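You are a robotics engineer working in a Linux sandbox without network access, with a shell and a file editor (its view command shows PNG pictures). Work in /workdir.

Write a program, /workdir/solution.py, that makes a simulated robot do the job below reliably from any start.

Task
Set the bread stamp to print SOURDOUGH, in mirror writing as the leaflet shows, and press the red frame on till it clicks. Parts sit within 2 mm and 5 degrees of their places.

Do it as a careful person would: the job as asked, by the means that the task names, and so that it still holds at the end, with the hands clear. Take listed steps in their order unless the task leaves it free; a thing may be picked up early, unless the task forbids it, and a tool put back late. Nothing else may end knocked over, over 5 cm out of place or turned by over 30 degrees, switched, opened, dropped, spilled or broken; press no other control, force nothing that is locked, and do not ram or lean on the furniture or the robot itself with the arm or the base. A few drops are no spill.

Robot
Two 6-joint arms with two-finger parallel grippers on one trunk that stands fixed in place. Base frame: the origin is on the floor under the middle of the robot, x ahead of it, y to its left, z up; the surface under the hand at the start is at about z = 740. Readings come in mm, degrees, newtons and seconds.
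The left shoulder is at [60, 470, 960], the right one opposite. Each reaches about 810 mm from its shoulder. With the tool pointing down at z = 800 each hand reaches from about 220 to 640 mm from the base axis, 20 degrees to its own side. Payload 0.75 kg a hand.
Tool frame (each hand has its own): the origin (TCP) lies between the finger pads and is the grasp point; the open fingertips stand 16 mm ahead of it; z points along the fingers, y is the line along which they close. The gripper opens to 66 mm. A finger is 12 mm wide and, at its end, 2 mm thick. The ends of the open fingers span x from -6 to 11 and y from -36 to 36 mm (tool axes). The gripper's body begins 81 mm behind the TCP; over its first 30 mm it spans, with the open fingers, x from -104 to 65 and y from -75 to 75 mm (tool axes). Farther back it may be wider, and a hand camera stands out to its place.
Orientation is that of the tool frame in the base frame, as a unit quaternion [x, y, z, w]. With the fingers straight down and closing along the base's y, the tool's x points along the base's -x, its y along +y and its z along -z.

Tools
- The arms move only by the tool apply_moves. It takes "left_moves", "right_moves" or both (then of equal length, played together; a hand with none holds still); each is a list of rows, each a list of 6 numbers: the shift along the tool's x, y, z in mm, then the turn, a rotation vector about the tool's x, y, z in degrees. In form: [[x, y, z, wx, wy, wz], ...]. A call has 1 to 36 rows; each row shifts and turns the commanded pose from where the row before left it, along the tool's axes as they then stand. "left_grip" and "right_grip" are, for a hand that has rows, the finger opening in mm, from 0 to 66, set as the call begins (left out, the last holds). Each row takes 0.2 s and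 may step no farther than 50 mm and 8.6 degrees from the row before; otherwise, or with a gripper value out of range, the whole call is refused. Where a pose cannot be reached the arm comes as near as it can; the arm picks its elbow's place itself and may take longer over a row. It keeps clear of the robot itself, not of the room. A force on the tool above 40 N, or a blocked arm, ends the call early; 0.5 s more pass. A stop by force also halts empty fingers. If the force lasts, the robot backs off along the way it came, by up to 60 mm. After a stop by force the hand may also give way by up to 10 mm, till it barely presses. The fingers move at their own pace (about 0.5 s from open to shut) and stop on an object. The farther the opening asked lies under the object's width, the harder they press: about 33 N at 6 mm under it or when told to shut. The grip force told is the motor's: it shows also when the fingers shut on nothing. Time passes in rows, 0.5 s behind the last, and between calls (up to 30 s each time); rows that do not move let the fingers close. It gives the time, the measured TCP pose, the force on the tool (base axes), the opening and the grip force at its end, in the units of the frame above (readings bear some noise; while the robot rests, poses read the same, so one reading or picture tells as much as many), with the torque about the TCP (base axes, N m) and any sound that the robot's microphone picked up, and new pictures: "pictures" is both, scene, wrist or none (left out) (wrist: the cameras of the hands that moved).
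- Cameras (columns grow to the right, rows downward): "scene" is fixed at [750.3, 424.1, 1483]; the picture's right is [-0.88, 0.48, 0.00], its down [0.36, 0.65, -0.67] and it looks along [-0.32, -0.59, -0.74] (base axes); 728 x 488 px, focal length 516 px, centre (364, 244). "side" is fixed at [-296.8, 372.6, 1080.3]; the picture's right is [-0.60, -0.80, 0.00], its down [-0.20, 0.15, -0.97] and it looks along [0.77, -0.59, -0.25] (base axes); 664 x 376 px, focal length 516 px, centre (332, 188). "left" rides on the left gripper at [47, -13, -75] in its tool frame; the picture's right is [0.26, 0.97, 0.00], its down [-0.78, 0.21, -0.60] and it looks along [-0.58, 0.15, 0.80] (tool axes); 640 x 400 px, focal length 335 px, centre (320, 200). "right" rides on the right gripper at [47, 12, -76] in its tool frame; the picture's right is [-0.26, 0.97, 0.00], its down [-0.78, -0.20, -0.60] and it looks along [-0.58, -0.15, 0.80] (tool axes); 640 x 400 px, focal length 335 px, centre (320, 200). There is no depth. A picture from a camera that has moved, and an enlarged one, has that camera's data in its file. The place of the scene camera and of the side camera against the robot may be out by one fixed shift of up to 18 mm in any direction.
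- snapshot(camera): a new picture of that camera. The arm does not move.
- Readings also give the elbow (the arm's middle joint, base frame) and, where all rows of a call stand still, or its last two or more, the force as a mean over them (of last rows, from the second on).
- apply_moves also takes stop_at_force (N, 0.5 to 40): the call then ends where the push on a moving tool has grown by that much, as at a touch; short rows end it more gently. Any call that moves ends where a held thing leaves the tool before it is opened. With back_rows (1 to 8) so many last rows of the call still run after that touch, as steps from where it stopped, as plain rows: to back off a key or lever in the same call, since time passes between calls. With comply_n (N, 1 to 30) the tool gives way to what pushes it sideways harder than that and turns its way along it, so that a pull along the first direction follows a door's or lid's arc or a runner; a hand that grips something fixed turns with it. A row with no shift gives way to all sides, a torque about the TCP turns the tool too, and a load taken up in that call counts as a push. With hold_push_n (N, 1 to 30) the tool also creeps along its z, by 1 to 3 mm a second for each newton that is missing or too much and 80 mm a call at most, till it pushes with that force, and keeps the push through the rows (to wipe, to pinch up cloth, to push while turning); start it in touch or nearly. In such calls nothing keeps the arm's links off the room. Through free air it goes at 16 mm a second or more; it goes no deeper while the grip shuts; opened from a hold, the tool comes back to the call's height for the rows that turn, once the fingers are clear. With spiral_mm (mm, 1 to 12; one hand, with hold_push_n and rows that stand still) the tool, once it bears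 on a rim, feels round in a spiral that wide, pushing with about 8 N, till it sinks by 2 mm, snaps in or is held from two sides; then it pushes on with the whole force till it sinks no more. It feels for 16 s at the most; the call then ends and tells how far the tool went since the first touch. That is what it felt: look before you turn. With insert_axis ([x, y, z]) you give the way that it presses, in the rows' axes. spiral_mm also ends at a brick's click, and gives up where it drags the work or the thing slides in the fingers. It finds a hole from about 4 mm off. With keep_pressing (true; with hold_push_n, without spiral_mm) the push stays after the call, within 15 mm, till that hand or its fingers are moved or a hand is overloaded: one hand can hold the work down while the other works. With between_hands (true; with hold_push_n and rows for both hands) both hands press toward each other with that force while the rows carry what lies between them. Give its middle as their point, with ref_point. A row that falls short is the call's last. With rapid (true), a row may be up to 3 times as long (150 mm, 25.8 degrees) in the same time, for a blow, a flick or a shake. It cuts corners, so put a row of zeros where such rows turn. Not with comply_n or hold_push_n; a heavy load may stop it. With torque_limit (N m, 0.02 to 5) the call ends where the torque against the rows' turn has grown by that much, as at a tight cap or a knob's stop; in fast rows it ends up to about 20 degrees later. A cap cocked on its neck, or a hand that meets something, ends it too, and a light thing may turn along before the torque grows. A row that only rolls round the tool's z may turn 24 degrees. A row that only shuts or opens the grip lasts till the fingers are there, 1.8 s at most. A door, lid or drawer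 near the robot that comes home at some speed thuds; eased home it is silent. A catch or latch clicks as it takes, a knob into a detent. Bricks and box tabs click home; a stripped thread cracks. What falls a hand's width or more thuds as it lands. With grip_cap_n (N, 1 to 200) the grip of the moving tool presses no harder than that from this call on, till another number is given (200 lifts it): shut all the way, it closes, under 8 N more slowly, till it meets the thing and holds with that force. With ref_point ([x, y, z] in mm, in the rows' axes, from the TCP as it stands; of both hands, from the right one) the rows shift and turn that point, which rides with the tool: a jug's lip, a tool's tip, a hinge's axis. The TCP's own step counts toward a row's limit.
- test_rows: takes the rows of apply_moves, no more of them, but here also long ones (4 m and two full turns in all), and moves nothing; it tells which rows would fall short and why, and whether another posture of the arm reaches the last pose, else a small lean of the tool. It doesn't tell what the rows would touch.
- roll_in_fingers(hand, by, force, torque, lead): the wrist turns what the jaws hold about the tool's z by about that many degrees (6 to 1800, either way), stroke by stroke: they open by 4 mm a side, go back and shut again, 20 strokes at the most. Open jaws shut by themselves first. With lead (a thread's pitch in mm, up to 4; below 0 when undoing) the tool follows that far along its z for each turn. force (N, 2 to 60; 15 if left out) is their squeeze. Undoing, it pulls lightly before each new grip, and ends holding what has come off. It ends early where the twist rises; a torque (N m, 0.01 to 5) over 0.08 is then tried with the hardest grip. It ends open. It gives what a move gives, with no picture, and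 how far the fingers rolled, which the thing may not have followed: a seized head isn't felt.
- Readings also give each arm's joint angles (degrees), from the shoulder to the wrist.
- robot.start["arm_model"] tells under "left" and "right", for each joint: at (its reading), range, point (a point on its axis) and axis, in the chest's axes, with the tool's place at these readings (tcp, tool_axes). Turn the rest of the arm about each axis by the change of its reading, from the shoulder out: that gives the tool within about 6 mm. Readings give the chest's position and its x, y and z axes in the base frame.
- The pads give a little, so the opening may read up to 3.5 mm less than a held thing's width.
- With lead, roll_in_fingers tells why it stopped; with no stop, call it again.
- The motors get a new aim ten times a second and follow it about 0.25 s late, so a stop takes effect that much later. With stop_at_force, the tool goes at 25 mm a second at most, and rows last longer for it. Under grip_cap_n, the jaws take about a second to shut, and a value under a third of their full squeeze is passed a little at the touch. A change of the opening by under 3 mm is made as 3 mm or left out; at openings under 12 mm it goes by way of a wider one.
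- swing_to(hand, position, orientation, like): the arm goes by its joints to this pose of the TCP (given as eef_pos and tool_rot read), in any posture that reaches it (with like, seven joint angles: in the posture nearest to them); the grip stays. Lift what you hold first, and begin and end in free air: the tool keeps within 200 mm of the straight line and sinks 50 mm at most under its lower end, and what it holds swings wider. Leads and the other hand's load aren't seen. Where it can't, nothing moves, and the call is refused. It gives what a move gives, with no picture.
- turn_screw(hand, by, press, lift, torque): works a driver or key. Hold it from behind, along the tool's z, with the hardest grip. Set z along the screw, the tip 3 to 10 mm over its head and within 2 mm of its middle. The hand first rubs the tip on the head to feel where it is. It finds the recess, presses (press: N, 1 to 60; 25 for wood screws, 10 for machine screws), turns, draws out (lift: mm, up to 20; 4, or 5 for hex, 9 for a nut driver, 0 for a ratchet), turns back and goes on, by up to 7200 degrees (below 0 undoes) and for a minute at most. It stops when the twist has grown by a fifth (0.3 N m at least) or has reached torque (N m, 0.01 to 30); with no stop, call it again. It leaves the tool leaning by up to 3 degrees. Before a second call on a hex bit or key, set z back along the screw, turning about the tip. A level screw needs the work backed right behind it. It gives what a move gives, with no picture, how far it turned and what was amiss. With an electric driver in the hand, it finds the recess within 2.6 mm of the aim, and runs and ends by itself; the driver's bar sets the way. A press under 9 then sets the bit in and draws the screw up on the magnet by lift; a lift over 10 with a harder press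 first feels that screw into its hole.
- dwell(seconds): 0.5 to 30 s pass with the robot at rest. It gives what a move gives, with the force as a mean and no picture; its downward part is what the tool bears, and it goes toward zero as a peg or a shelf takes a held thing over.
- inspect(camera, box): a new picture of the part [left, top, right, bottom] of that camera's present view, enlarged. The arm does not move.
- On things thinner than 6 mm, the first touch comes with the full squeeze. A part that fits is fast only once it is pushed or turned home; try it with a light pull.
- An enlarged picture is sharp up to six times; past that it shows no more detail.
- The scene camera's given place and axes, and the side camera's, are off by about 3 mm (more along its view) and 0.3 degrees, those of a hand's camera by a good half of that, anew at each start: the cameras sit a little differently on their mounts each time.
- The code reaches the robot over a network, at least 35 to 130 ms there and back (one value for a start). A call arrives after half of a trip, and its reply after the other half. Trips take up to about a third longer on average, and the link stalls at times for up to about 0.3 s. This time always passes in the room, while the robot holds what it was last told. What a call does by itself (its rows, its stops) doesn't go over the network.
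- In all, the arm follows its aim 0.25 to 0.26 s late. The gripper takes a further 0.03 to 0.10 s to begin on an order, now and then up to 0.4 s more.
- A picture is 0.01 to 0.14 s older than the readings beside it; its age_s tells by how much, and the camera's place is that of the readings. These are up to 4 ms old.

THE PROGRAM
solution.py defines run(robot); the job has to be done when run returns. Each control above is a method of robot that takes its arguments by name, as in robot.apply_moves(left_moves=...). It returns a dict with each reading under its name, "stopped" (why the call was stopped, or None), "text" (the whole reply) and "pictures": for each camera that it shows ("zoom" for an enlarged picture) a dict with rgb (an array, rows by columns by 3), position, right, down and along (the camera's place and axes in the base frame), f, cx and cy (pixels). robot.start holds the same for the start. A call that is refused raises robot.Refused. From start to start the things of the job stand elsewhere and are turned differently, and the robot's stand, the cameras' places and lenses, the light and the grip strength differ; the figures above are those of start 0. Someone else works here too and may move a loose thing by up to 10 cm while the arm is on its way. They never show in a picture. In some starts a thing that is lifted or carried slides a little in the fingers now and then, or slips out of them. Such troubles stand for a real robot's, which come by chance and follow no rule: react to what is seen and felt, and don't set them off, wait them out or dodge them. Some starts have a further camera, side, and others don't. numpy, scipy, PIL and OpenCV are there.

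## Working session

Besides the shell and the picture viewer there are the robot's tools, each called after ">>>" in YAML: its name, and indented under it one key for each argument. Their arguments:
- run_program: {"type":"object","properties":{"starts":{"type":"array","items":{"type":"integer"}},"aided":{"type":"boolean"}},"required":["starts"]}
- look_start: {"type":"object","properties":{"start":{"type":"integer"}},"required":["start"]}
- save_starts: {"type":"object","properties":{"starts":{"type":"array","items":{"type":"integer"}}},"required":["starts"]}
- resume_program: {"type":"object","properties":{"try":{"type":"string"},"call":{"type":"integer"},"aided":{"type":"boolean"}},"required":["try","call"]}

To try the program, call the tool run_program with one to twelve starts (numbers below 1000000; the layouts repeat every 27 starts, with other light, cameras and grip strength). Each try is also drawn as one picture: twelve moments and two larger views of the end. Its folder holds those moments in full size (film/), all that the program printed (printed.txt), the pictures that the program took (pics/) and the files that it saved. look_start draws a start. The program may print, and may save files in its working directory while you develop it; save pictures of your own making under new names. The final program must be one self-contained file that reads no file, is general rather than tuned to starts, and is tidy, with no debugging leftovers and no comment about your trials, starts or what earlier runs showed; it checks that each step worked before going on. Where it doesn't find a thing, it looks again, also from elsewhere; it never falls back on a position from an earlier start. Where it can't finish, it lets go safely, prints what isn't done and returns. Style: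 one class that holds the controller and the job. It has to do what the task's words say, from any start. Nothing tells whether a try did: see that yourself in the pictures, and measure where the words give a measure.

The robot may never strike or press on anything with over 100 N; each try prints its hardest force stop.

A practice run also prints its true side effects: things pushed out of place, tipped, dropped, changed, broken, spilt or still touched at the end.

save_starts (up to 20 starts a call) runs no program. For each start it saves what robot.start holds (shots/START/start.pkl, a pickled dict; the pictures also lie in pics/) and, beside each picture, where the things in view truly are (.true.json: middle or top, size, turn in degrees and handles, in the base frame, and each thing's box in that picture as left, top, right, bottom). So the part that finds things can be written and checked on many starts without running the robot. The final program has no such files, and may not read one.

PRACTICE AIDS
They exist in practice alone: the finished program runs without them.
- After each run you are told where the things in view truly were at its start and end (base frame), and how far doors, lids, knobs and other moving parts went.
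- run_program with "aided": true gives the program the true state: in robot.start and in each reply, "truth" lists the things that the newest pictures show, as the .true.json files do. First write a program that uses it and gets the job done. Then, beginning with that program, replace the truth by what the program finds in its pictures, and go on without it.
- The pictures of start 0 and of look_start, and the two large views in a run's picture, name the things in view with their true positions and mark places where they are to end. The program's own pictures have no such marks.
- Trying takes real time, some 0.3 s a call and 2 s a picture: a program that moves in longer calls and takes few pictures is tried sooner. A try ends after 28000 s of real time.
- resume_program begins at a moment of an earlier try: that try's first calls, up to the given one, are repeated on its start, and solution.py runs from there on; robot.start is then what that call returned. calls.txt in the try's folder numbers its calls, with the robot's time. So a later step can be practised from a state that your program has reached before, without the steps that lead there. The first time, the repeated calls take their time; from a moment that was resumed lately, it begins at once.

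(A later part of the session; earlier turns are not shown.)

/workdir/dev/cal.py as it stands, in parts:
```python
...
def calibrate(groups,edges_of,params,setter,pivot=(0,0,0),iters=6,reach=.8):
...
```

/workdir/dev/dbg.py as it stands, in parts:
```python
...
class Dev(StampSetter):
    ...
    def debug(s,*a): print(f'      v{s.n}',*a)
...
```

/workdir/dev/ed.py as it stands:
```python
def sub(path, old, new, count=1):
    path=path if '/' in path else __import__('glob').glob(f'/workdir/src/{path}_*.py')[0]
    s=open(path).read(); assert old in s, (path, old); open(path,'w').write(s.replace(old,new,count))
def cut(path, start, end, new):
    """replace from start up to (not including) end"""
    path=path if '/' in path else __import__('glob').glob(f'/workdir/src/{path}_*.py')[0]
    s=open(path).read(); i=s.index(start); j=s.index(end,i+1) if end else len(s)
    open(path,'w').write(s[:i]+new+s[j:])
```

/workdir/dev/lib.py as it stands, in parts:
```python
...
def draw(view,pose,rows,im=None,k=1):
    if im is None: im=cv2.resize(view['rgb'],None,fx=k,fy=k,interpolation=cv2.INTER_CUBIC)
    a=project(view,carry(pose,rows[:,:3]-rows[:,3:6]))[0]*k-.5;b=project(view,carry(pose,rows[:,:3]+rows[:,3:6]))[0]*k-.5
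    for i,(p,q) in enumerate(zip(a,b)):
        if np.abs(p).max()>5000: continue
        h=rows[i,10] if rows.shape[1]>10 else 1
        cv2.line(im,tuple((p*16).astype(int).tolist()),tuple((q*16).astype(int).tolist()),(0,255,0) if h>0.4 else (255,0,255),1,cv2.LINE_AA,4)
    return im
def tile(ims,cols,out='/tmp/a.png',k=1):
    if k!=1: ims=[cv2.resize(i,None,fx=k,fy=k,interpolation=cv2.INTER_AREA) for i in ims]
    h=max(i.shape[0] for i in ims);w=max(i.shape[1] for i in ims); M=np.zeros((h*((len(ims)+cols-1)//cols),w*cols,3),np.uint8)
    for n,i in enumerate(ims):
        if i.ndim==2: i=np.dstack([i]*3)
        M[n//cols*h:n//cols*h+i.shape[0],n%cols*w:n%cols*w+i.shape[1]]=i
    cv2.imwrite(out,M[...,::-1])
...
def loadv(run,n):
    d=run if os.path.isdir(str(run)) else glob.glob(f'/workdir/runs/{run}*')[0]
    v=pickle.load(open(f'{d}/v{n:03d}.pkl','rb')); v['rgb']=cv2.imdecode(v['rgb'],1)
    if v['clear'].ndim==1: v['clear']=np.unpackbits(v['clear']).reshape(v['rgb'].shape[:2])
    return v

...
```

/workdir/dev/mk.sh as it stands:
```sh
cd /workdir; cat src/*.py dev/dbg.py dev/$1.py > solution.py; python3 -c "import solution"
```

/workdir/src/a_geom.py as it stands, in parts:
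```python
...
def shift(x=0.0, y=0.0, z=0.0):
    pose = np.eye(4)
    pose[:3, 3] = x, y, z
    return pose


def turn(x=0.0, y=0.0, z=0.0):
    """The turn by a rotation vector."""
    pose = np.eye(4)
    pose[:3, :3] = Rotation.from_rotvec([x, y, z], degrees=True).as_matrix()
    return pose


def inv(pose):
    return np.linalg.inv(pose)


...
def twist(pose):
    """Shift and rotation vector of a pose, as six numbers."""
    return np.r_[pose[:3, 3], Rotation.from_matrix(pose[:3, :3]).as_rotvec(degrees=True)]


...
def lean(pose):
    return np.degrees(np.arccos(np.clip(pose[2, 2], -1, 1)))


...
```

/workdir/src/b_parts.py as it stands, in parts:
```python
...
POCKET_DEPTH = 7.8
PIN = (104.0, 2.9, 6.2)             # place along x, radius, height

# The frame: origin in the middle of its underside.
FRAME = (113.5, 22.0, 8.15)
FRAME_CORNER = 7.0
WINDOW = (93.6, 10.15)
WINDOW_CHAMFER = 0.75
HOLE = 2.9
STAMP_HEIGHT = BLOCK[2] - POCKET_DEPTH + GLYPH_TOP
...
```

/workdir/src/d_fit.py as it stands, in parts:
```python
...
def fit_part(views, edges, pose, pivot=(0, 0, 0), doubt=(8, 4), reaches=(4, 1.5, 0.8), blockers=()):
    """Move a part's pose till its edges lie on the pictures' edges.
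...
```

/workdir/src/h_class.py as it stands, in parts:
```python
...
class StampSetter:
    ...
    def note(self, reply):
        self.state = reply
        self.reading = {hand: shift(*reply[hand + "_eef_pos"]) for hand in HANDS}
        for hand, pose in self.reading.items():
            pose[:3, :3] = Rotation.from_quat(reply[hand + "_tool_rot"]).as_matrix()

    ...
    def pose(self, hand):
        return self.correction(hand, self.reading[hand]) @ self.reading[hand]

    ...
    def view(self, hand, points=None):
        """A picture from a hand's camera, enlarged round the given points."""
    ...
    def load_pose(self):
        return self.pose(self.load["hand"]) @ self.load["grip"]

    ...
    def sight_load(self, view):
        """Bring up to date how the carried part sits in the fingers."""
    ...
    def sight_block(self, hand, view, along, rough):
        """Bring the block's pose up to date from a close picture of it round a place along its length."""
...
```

View /tmp/a.png

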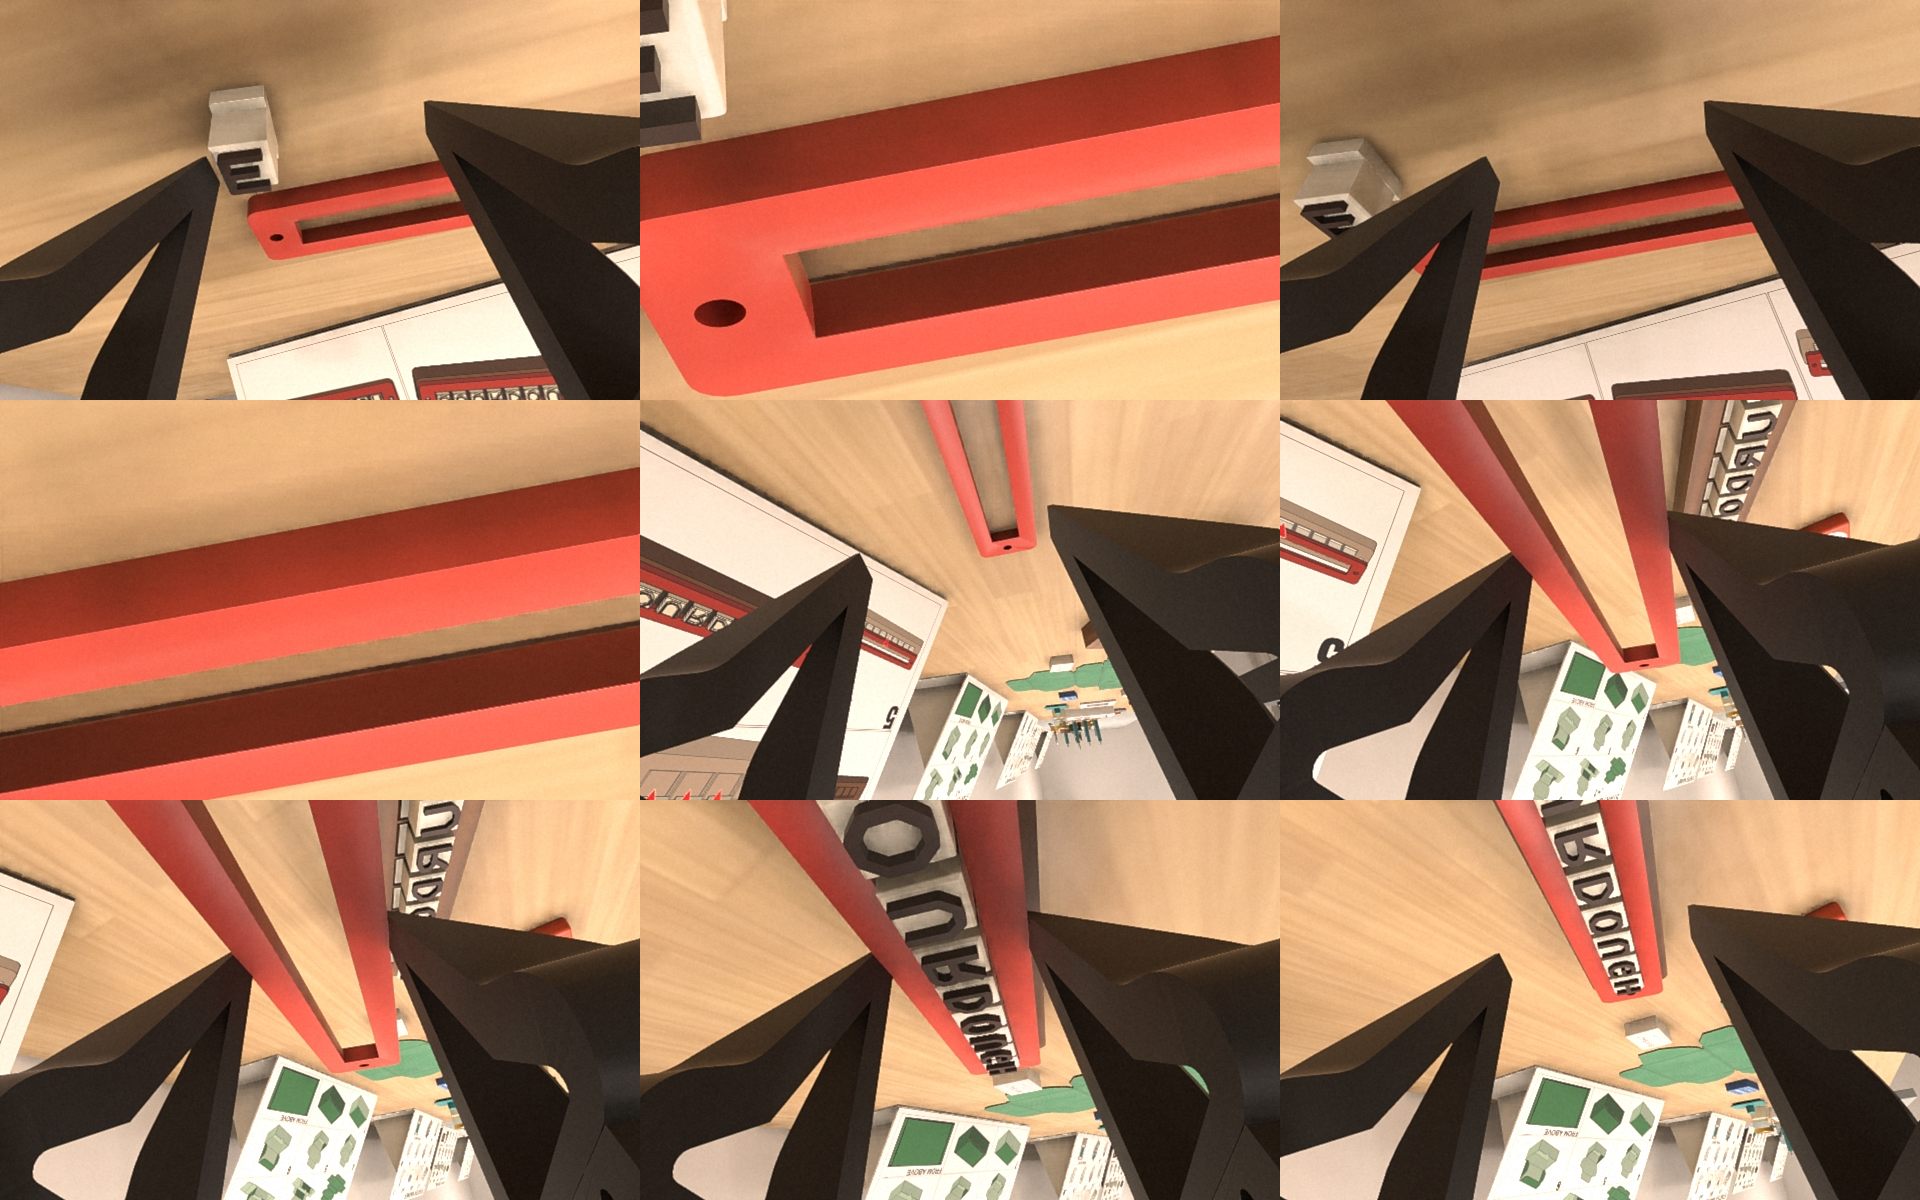

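```bash
cd /workdir && tail -12 runs/018_start8/calls.txt | cut -c1-300; cat > dev/t7.py <<'E'
exec(open('/workdir/dev/cal.py').read())
groups=[]
for ns in ((1,2),(3,4)):
    vs=[loadv('018_start8',n) for n in ns]
    g=shift(545,-191,738)@turn(z=-94)
    p,sc,rows=fit_part(vs[:1],frame_edges,g,(80,0,0),(12,4),(11,4,1.5,.8)); print(ns,sc,len(rows),p[:3,3])
    if ns[0]==1: groups.append([vs,p,None])
for run,n in (('018_start8',5),('018_start8',6),('018_start8',7),('018_start8',8),('017_start8',2),('017_start8',3)):
    v=loadv(run,n)
    g=(loadv(run,n+1)['frame']['pose'] if n==5 else v['frame']['pose'] if v['frame'] else v['tool']@v['load']['grip'])
    p,sc,rows=fit_part([v],frame_edges,g,(0,0,0),(12,4),(11,4,1.5,.8)); print(n,sc,len(rows))
    if sc>.6: groups.append([[v],p,None])
def setter(p): return dict(FRAME=(113.5,22.,p['H']),WINDOW_CHAMFER=p['wc'],FRAME_CORNER=p['cr'],WINDOW=(p['wx'],p['wy']),HOLE=p['h'],PIN=(p['px'],2.9,6.2))
for gs in (groups[:1],groups[1:],groups):
    g=calibrate(gs,lambda g,t:g['frame_edges'],dict(wc=1.5,H=10,cr=7,wx=93.5,wy=10,h=3.0,px=104),setter,iters=10,reach=1.6)
ims=[]
for vs,P,_ in groups:
    for v in vs:
        p,sc,rows=fit_part([v],g['frame_edges'],P,doubt=(1e-3,1e-3),reaches=(.8,)); print(round(P[2,3],1),round(lean(P),1),round(sc,2),end='; ')
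        ims.append(draw(v,p,rows,k=1.5))
tile(ims[:4],2)
E
python3 dev/t7.py | grep -v '^[0-8] [0-9]* wc'
```

```text
371 632.0 s apply_moves
372 632.1 s snapshot
373 633.9 s apply_moves
374 634.0 s snapshot
375 636.3 s apply_moves
376 636.4 s snapshot
377 638.9 s apply_moves
378 639.0 s snapshot
379 640.7 s apply_moves
380 642.1 s apply_moves
381 644.1 s apply_moves
382 644.2 s snapshot
(1, 2) 0.88125096026451 105 [ 543.66 -193.61  744.54]
(3, 4) 0.9576296307813532 119 [ 543.67 -190.96  746.99]
5 0.9169530864819964 132
6 0.922403122138497 168
7 0.85797240889188 172
8 0.8636629892692685 169
2 0.9184968313060243 209
3 0.8739462998549578 175
9 6215 wc=1.16 H=9.53 cr=6.25 wx=94.17 wy=10.20 h=3.24 px=104.69
sd [0.12 0.22 0.41 0.26 0.05 0.07 0.16]
9 9012 wc=-0.25 H=7.81 cr=6.91 wx=92.38 wy=10.31 h=3.00 px=104.58
sd [0.57 0.58 0.79 0.37 0.02 0.13 0.39]
9 15263 wc=1.11 H=9.49 cr=6.09 wx=94.08 wy=10.32 h=3.19 px=104.69
sd [0.09 0.12 0.36 0.15 0.02 0.06 0.12]
737.3 2.8 0.93; 737.3 2.8 0.94; 735.7 4.0 0.94; 739.3 1.1 0.94; 869.3 0.2 0.92; 851.9 0.3 0.92; 739.4 7.6 0.93; 846.8 1.0 0.92; 
```

View /tmp/a.png

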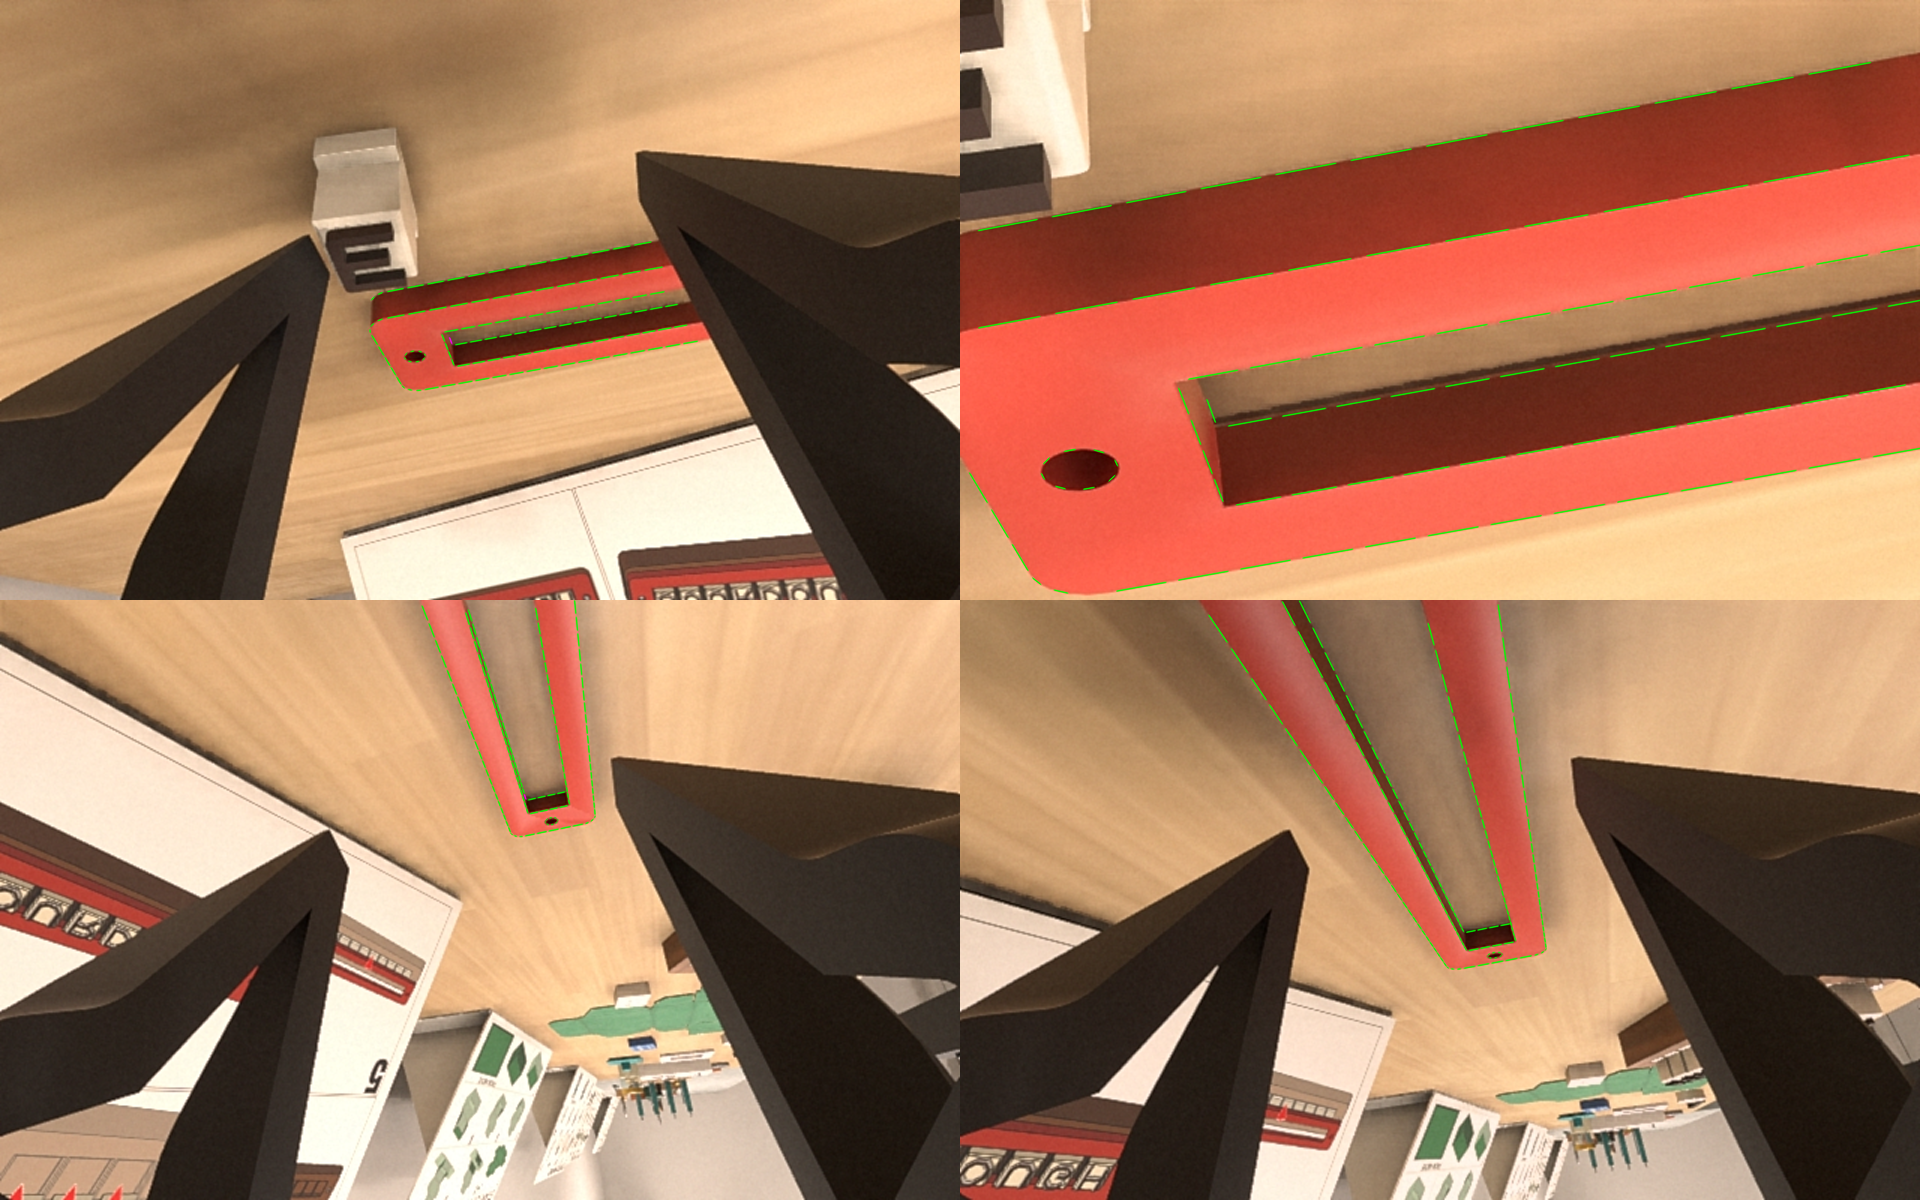

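```bash
cd /workdir && python3 - <<'E'
exec(open('/workdir/dev/ed.py').read())
sub('b','FRAME = (113.5, 22.0, 8.15)','FRAME = (113.5, 22.0, 9.6)')
sub('b','WINDOW = (93.6, 10.15)','WINDOW = (94.0, 10.3)')
sub('b','WINDOW_CHAMFER = 0.75','WINDOW_CHAMFER = 1.2')
sub('b','HOLE = 2.9','HOLE = 3.2')
sub('b','FRAME_CORNER = 7.0','FRAME_CORNER = 6.2')
sub('b','PIN = (104.0,','PIN = (104.5,')
E
cat > dev/e10.py <<'E'
def run(robot):
    s=Dev(robot,resume='/workdir/runs/018_start8/ck371.pkl'); hand='right'
    print(robot.start['text']); print({k:v for k,v in robot.start.items() if k not in('text','pictures','arm_model')}.keys())
    def look():
        v=s.view(hand); s.sight_load(v); s.sight_block(hand,v,0,False); s.debug('off',twist(inv(s.block['pose'])@s.load_pose()))
    look()
    for f in (10,17,24,30):
        p=s.pose(hand)
        s.note(s.robot.apply_moves(right_moves=[[0]*6]*6,hold_push_n=f,insert_axis=(-p[2,:3]).tolist()))
        print(f,s.pose(hand)[:3,3]-p[:3,3],s.state['t'],[l for l in s.state['text'].split('\n') if not l.startswith(('left','chest','right_j','right j','right_el','right_w','right_g','right_t'))])
        look()
    print("\n"*40)
E
sh dev/mk.sh e10
```

```text
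(no output)
```

>>> resume_program:
  try: "018_start8"
  call: 371

```text
start 8: the program ran to its end; ended at 641 s after 9 calls; force stops 0; side effects: bs base is still touched; bs frame is still touched; picture: runs/019_start8/film.png
truly, at the start (base frame, mm): bread stamp block middle [428.0, 83.0, 758.0], turned 70.0 degrees; letter s block middle [292.0, 10.0, 753.0], turned 77.0 degrees; letter o block middle [583.0, 17.0, 753.0], turned -104.0 degrees; letter u block middle [549.0, -396.0, 753.0], turned -156.0 degrees; letter r block middle [584.0, 85.0, 753.0], turned -34.0 degrees; letter d block middle [406.0, -319.0, 753.0], turned -133.0 degrees; letter o block middle [306.0, 64.0, 753.0], turned -70.0 degrees; letter u block middle [369.0, -147.0, 753.0], turned 63.0 degrees; letter g block middle [415.0, -155.0, 753.0], turned -143.0 degrees; letter h block middle [353.0, -67.0, 753.0], turned -101.0 degrees; stamp frame middle [550.0, -191.0, 745.0], turned 86.0 degrees; letter y block middle [327.0, -105.0, 753.0], turned -85.0 degrees; thermometer middle [362.0, 255.0, 748.0], turned -82.0 degrees; letter e block middle [482.0, -285.0, 753.0], turned -98.0 degrees; green mailer right inner wall middle [401.0, 354.0, 741.0], turned to 0.0 degrees (shut 90.0, open 0.0); green mailer right wall top middle [401.0, 385.0, 741.0], turned to 0.0 degrees (shut 90.0, open 0.0)
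truly, at the end (base frame, mm): bread stamp block middle [441.0, 84.0, 758.0], turned 68.0 degrees; letter s block middle [409.0, 6.0, 774.0], turned -112.0 degrees; letter o block middle [448.0, 104.0, 774.0], turned 68.0 degrees; letter u block middle [425.0, 45.0, 774.0], turned -112.0 degrees; letter r block middle [433.0, 64.0, 774.0], turned -112.0 degrees; letter d block middle [440.0, 84.0, 774.0], turned -112.0 degrees; letter o block middle [417.0, 25.0, 774.0], turned 68.0 degrees; letter u block middle [456.0, 123.0, 774.0], turned -112.0 degrees; letter g block middle [464.0, 143.0, 774.0], turned -112.0 degrees; letter h block middle [472.0, 163.0, 774.0], turned 68.0 degrees; stamp frame middle [441.0, 84.0, 774.0], turned 68.0 degrees; letter y block middle [327.0, -105.0, 753.0], turned -85.0 degrees; thermometer middle [362.0, 255.0, 748.0], turned -82.0 degrees; salt box middle [537.0, 330.0, 748.0], turned -98.0 degrees; green mailer right inner wall middle [401.0, 354.0, 741.0], turned to 0.0 degrees (shut 90.0, open 0.0); green mailer right outer wall middle [401.0, 418.0, 741.0], turned to -0.0 degrees (shut 90.0, open 0.0)
truly, parts that move: green mailer right inner wall turns from 90 (shut) to 0 (open) degrees: 0 at the start, 0 to 0 on the way, 0 at the end; green mailer right wall top turns from 90 (shut) to 0 (open) degrees: 0 at the start, 0 to 0 on the way, 0 at the end; green mailer right outer wall turns from 90 (shut) to 0 (open) degrees: -0 at the start, -0 to -0 on the way, -0 at the end; green mailer right back ear turns from 90 (shut) to 0 (open) degrees: 0 at the start, 0 to 0 on the way, 0 at the end; green mailer front wall turns from 90 (shut) to 0 (open) degrees: 0 at the start, 0 to 0 on the way, 0 at the end
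 0.822, 0.091, 0.17]
right_contact_force: [-13.2, -16.9, 11.4]
right_mean force: [-11.74, -17.14, 10.08]
right_wrist_torque: [0.08, 0.22, 0.13]
right_width: 43.0
right_gripper_force: 32.6
right_joint angles: [54.1, 56.7, 0.0, 53.6, 3.7, 47.6, -14.1]
right_elbow: [226.0, -240.0, 1074.9]
right joints allow a turn about the tool's z of: [190.0, -160.0]
chest position: [-0.2, -0.2, 959.9]
chest axes: [[1.0, 0.0, 0.0002], [0.0, 1.0, 0.0002], [-0.0002, -0.0002, 1.0]]
dict_keys(['stopped', 't', 'left_eef_pos', 'left_tool_rot', 'left_contact_force', 'left_mean force', 'left_wrist_torque', 'left_width', 'left_gripper_force', 'left_joint angles', 'left_elbow', 'right_eef_pos', 'right_tool_rot', 'right_contact_force', 'right_mean force', 'right_wrist_torque', 'right_width', 'right_gripper_force', 'right_joint angles', 'right_elbow', "right joints allow a turn about the tool's z of", 'chest position', 'chest axes'])
      v14 frame in hand 0.63
      v14 load moved [ 2.15 -0.34 -1.16 -0.33  0.64 -0.05]
      v14 block 0.79 525
      v14 off [ 2.16 -0.06  1.37 -0.64  0.08 -0.11]
10 [0.2 0.3 0. ] 634.7 ['t: 634.7', 'right_eef_pos: [427.4, 54.5, 785.5]', 'right_contact_force: [-14.0, -19.3, 12.6]', 'right_mean force: [-12.94, -18.55, 11.84]']
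      v15 frame in hand 0.66
      v15 load moved [ 1.52 -0.07  0.06  0.1   0.    0.02]
      v15 block 0.79 526
      v15 off [ 3.63 -0.09  1.42 -0.51  0.23 -0.08]
17 [ 1.8  2.9 -0.4] 636.8 ['t: 636.8', 'right_eef_pos: [429.2, 57.4, 785.1]', 'right_contact_force: [-11.8, -17.2, 16.4]', 'right_mean force: [-11.55, -16.5, 15.51]']
      v16 frame in hand 0.65
      v16 load moved [-0.28  0.03  0.12 -0.63 -0.85  0.13]
      v16 block 0.71 522
      v16 off [ 2.42 -0.02  1.37 -1.54  0.27 -0.05]
HEARD 377 ['heard: snap'] None {}
24 [ 1.6  2.  -1.5] 639.0 ['t: 639.0', 'right_eef_pos: [430.8, 59.4, 783.6]', 'right_contact_force: [-13.3, -20.2, 23.7]', 'right_mean force: [-11.65, -16.52, 21.31]', 'heard: snap']
      v17 frame in hand 0.6
      v17 load moved [-1.07  0.07  0.2  -0.11 -0.84  0.08]
      v17 block 0.76 499
      v17 off [ 1.26 -0.12  0.42 -1.42  0.23  0.03]
30 [ 1.9  3.2 -2.5] 641.3 ['t: 641.3', 'right_eef_pos: [432.7, 62.6, 781.1]', 'right_contact_force: [-12.0, -17.1, 28.8]', 'right_mean force: [-12.37, -17.58, 27.41]']
      v18 frame in hand 0.53
      v18 load moved [-1.11 -0.24  1.85 -0.19 -1.24  0.13]
      v18 block 0.76 494
      v18 off [-1.04  0.02  0.32 -1.45 -0.04 -0.08]
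```

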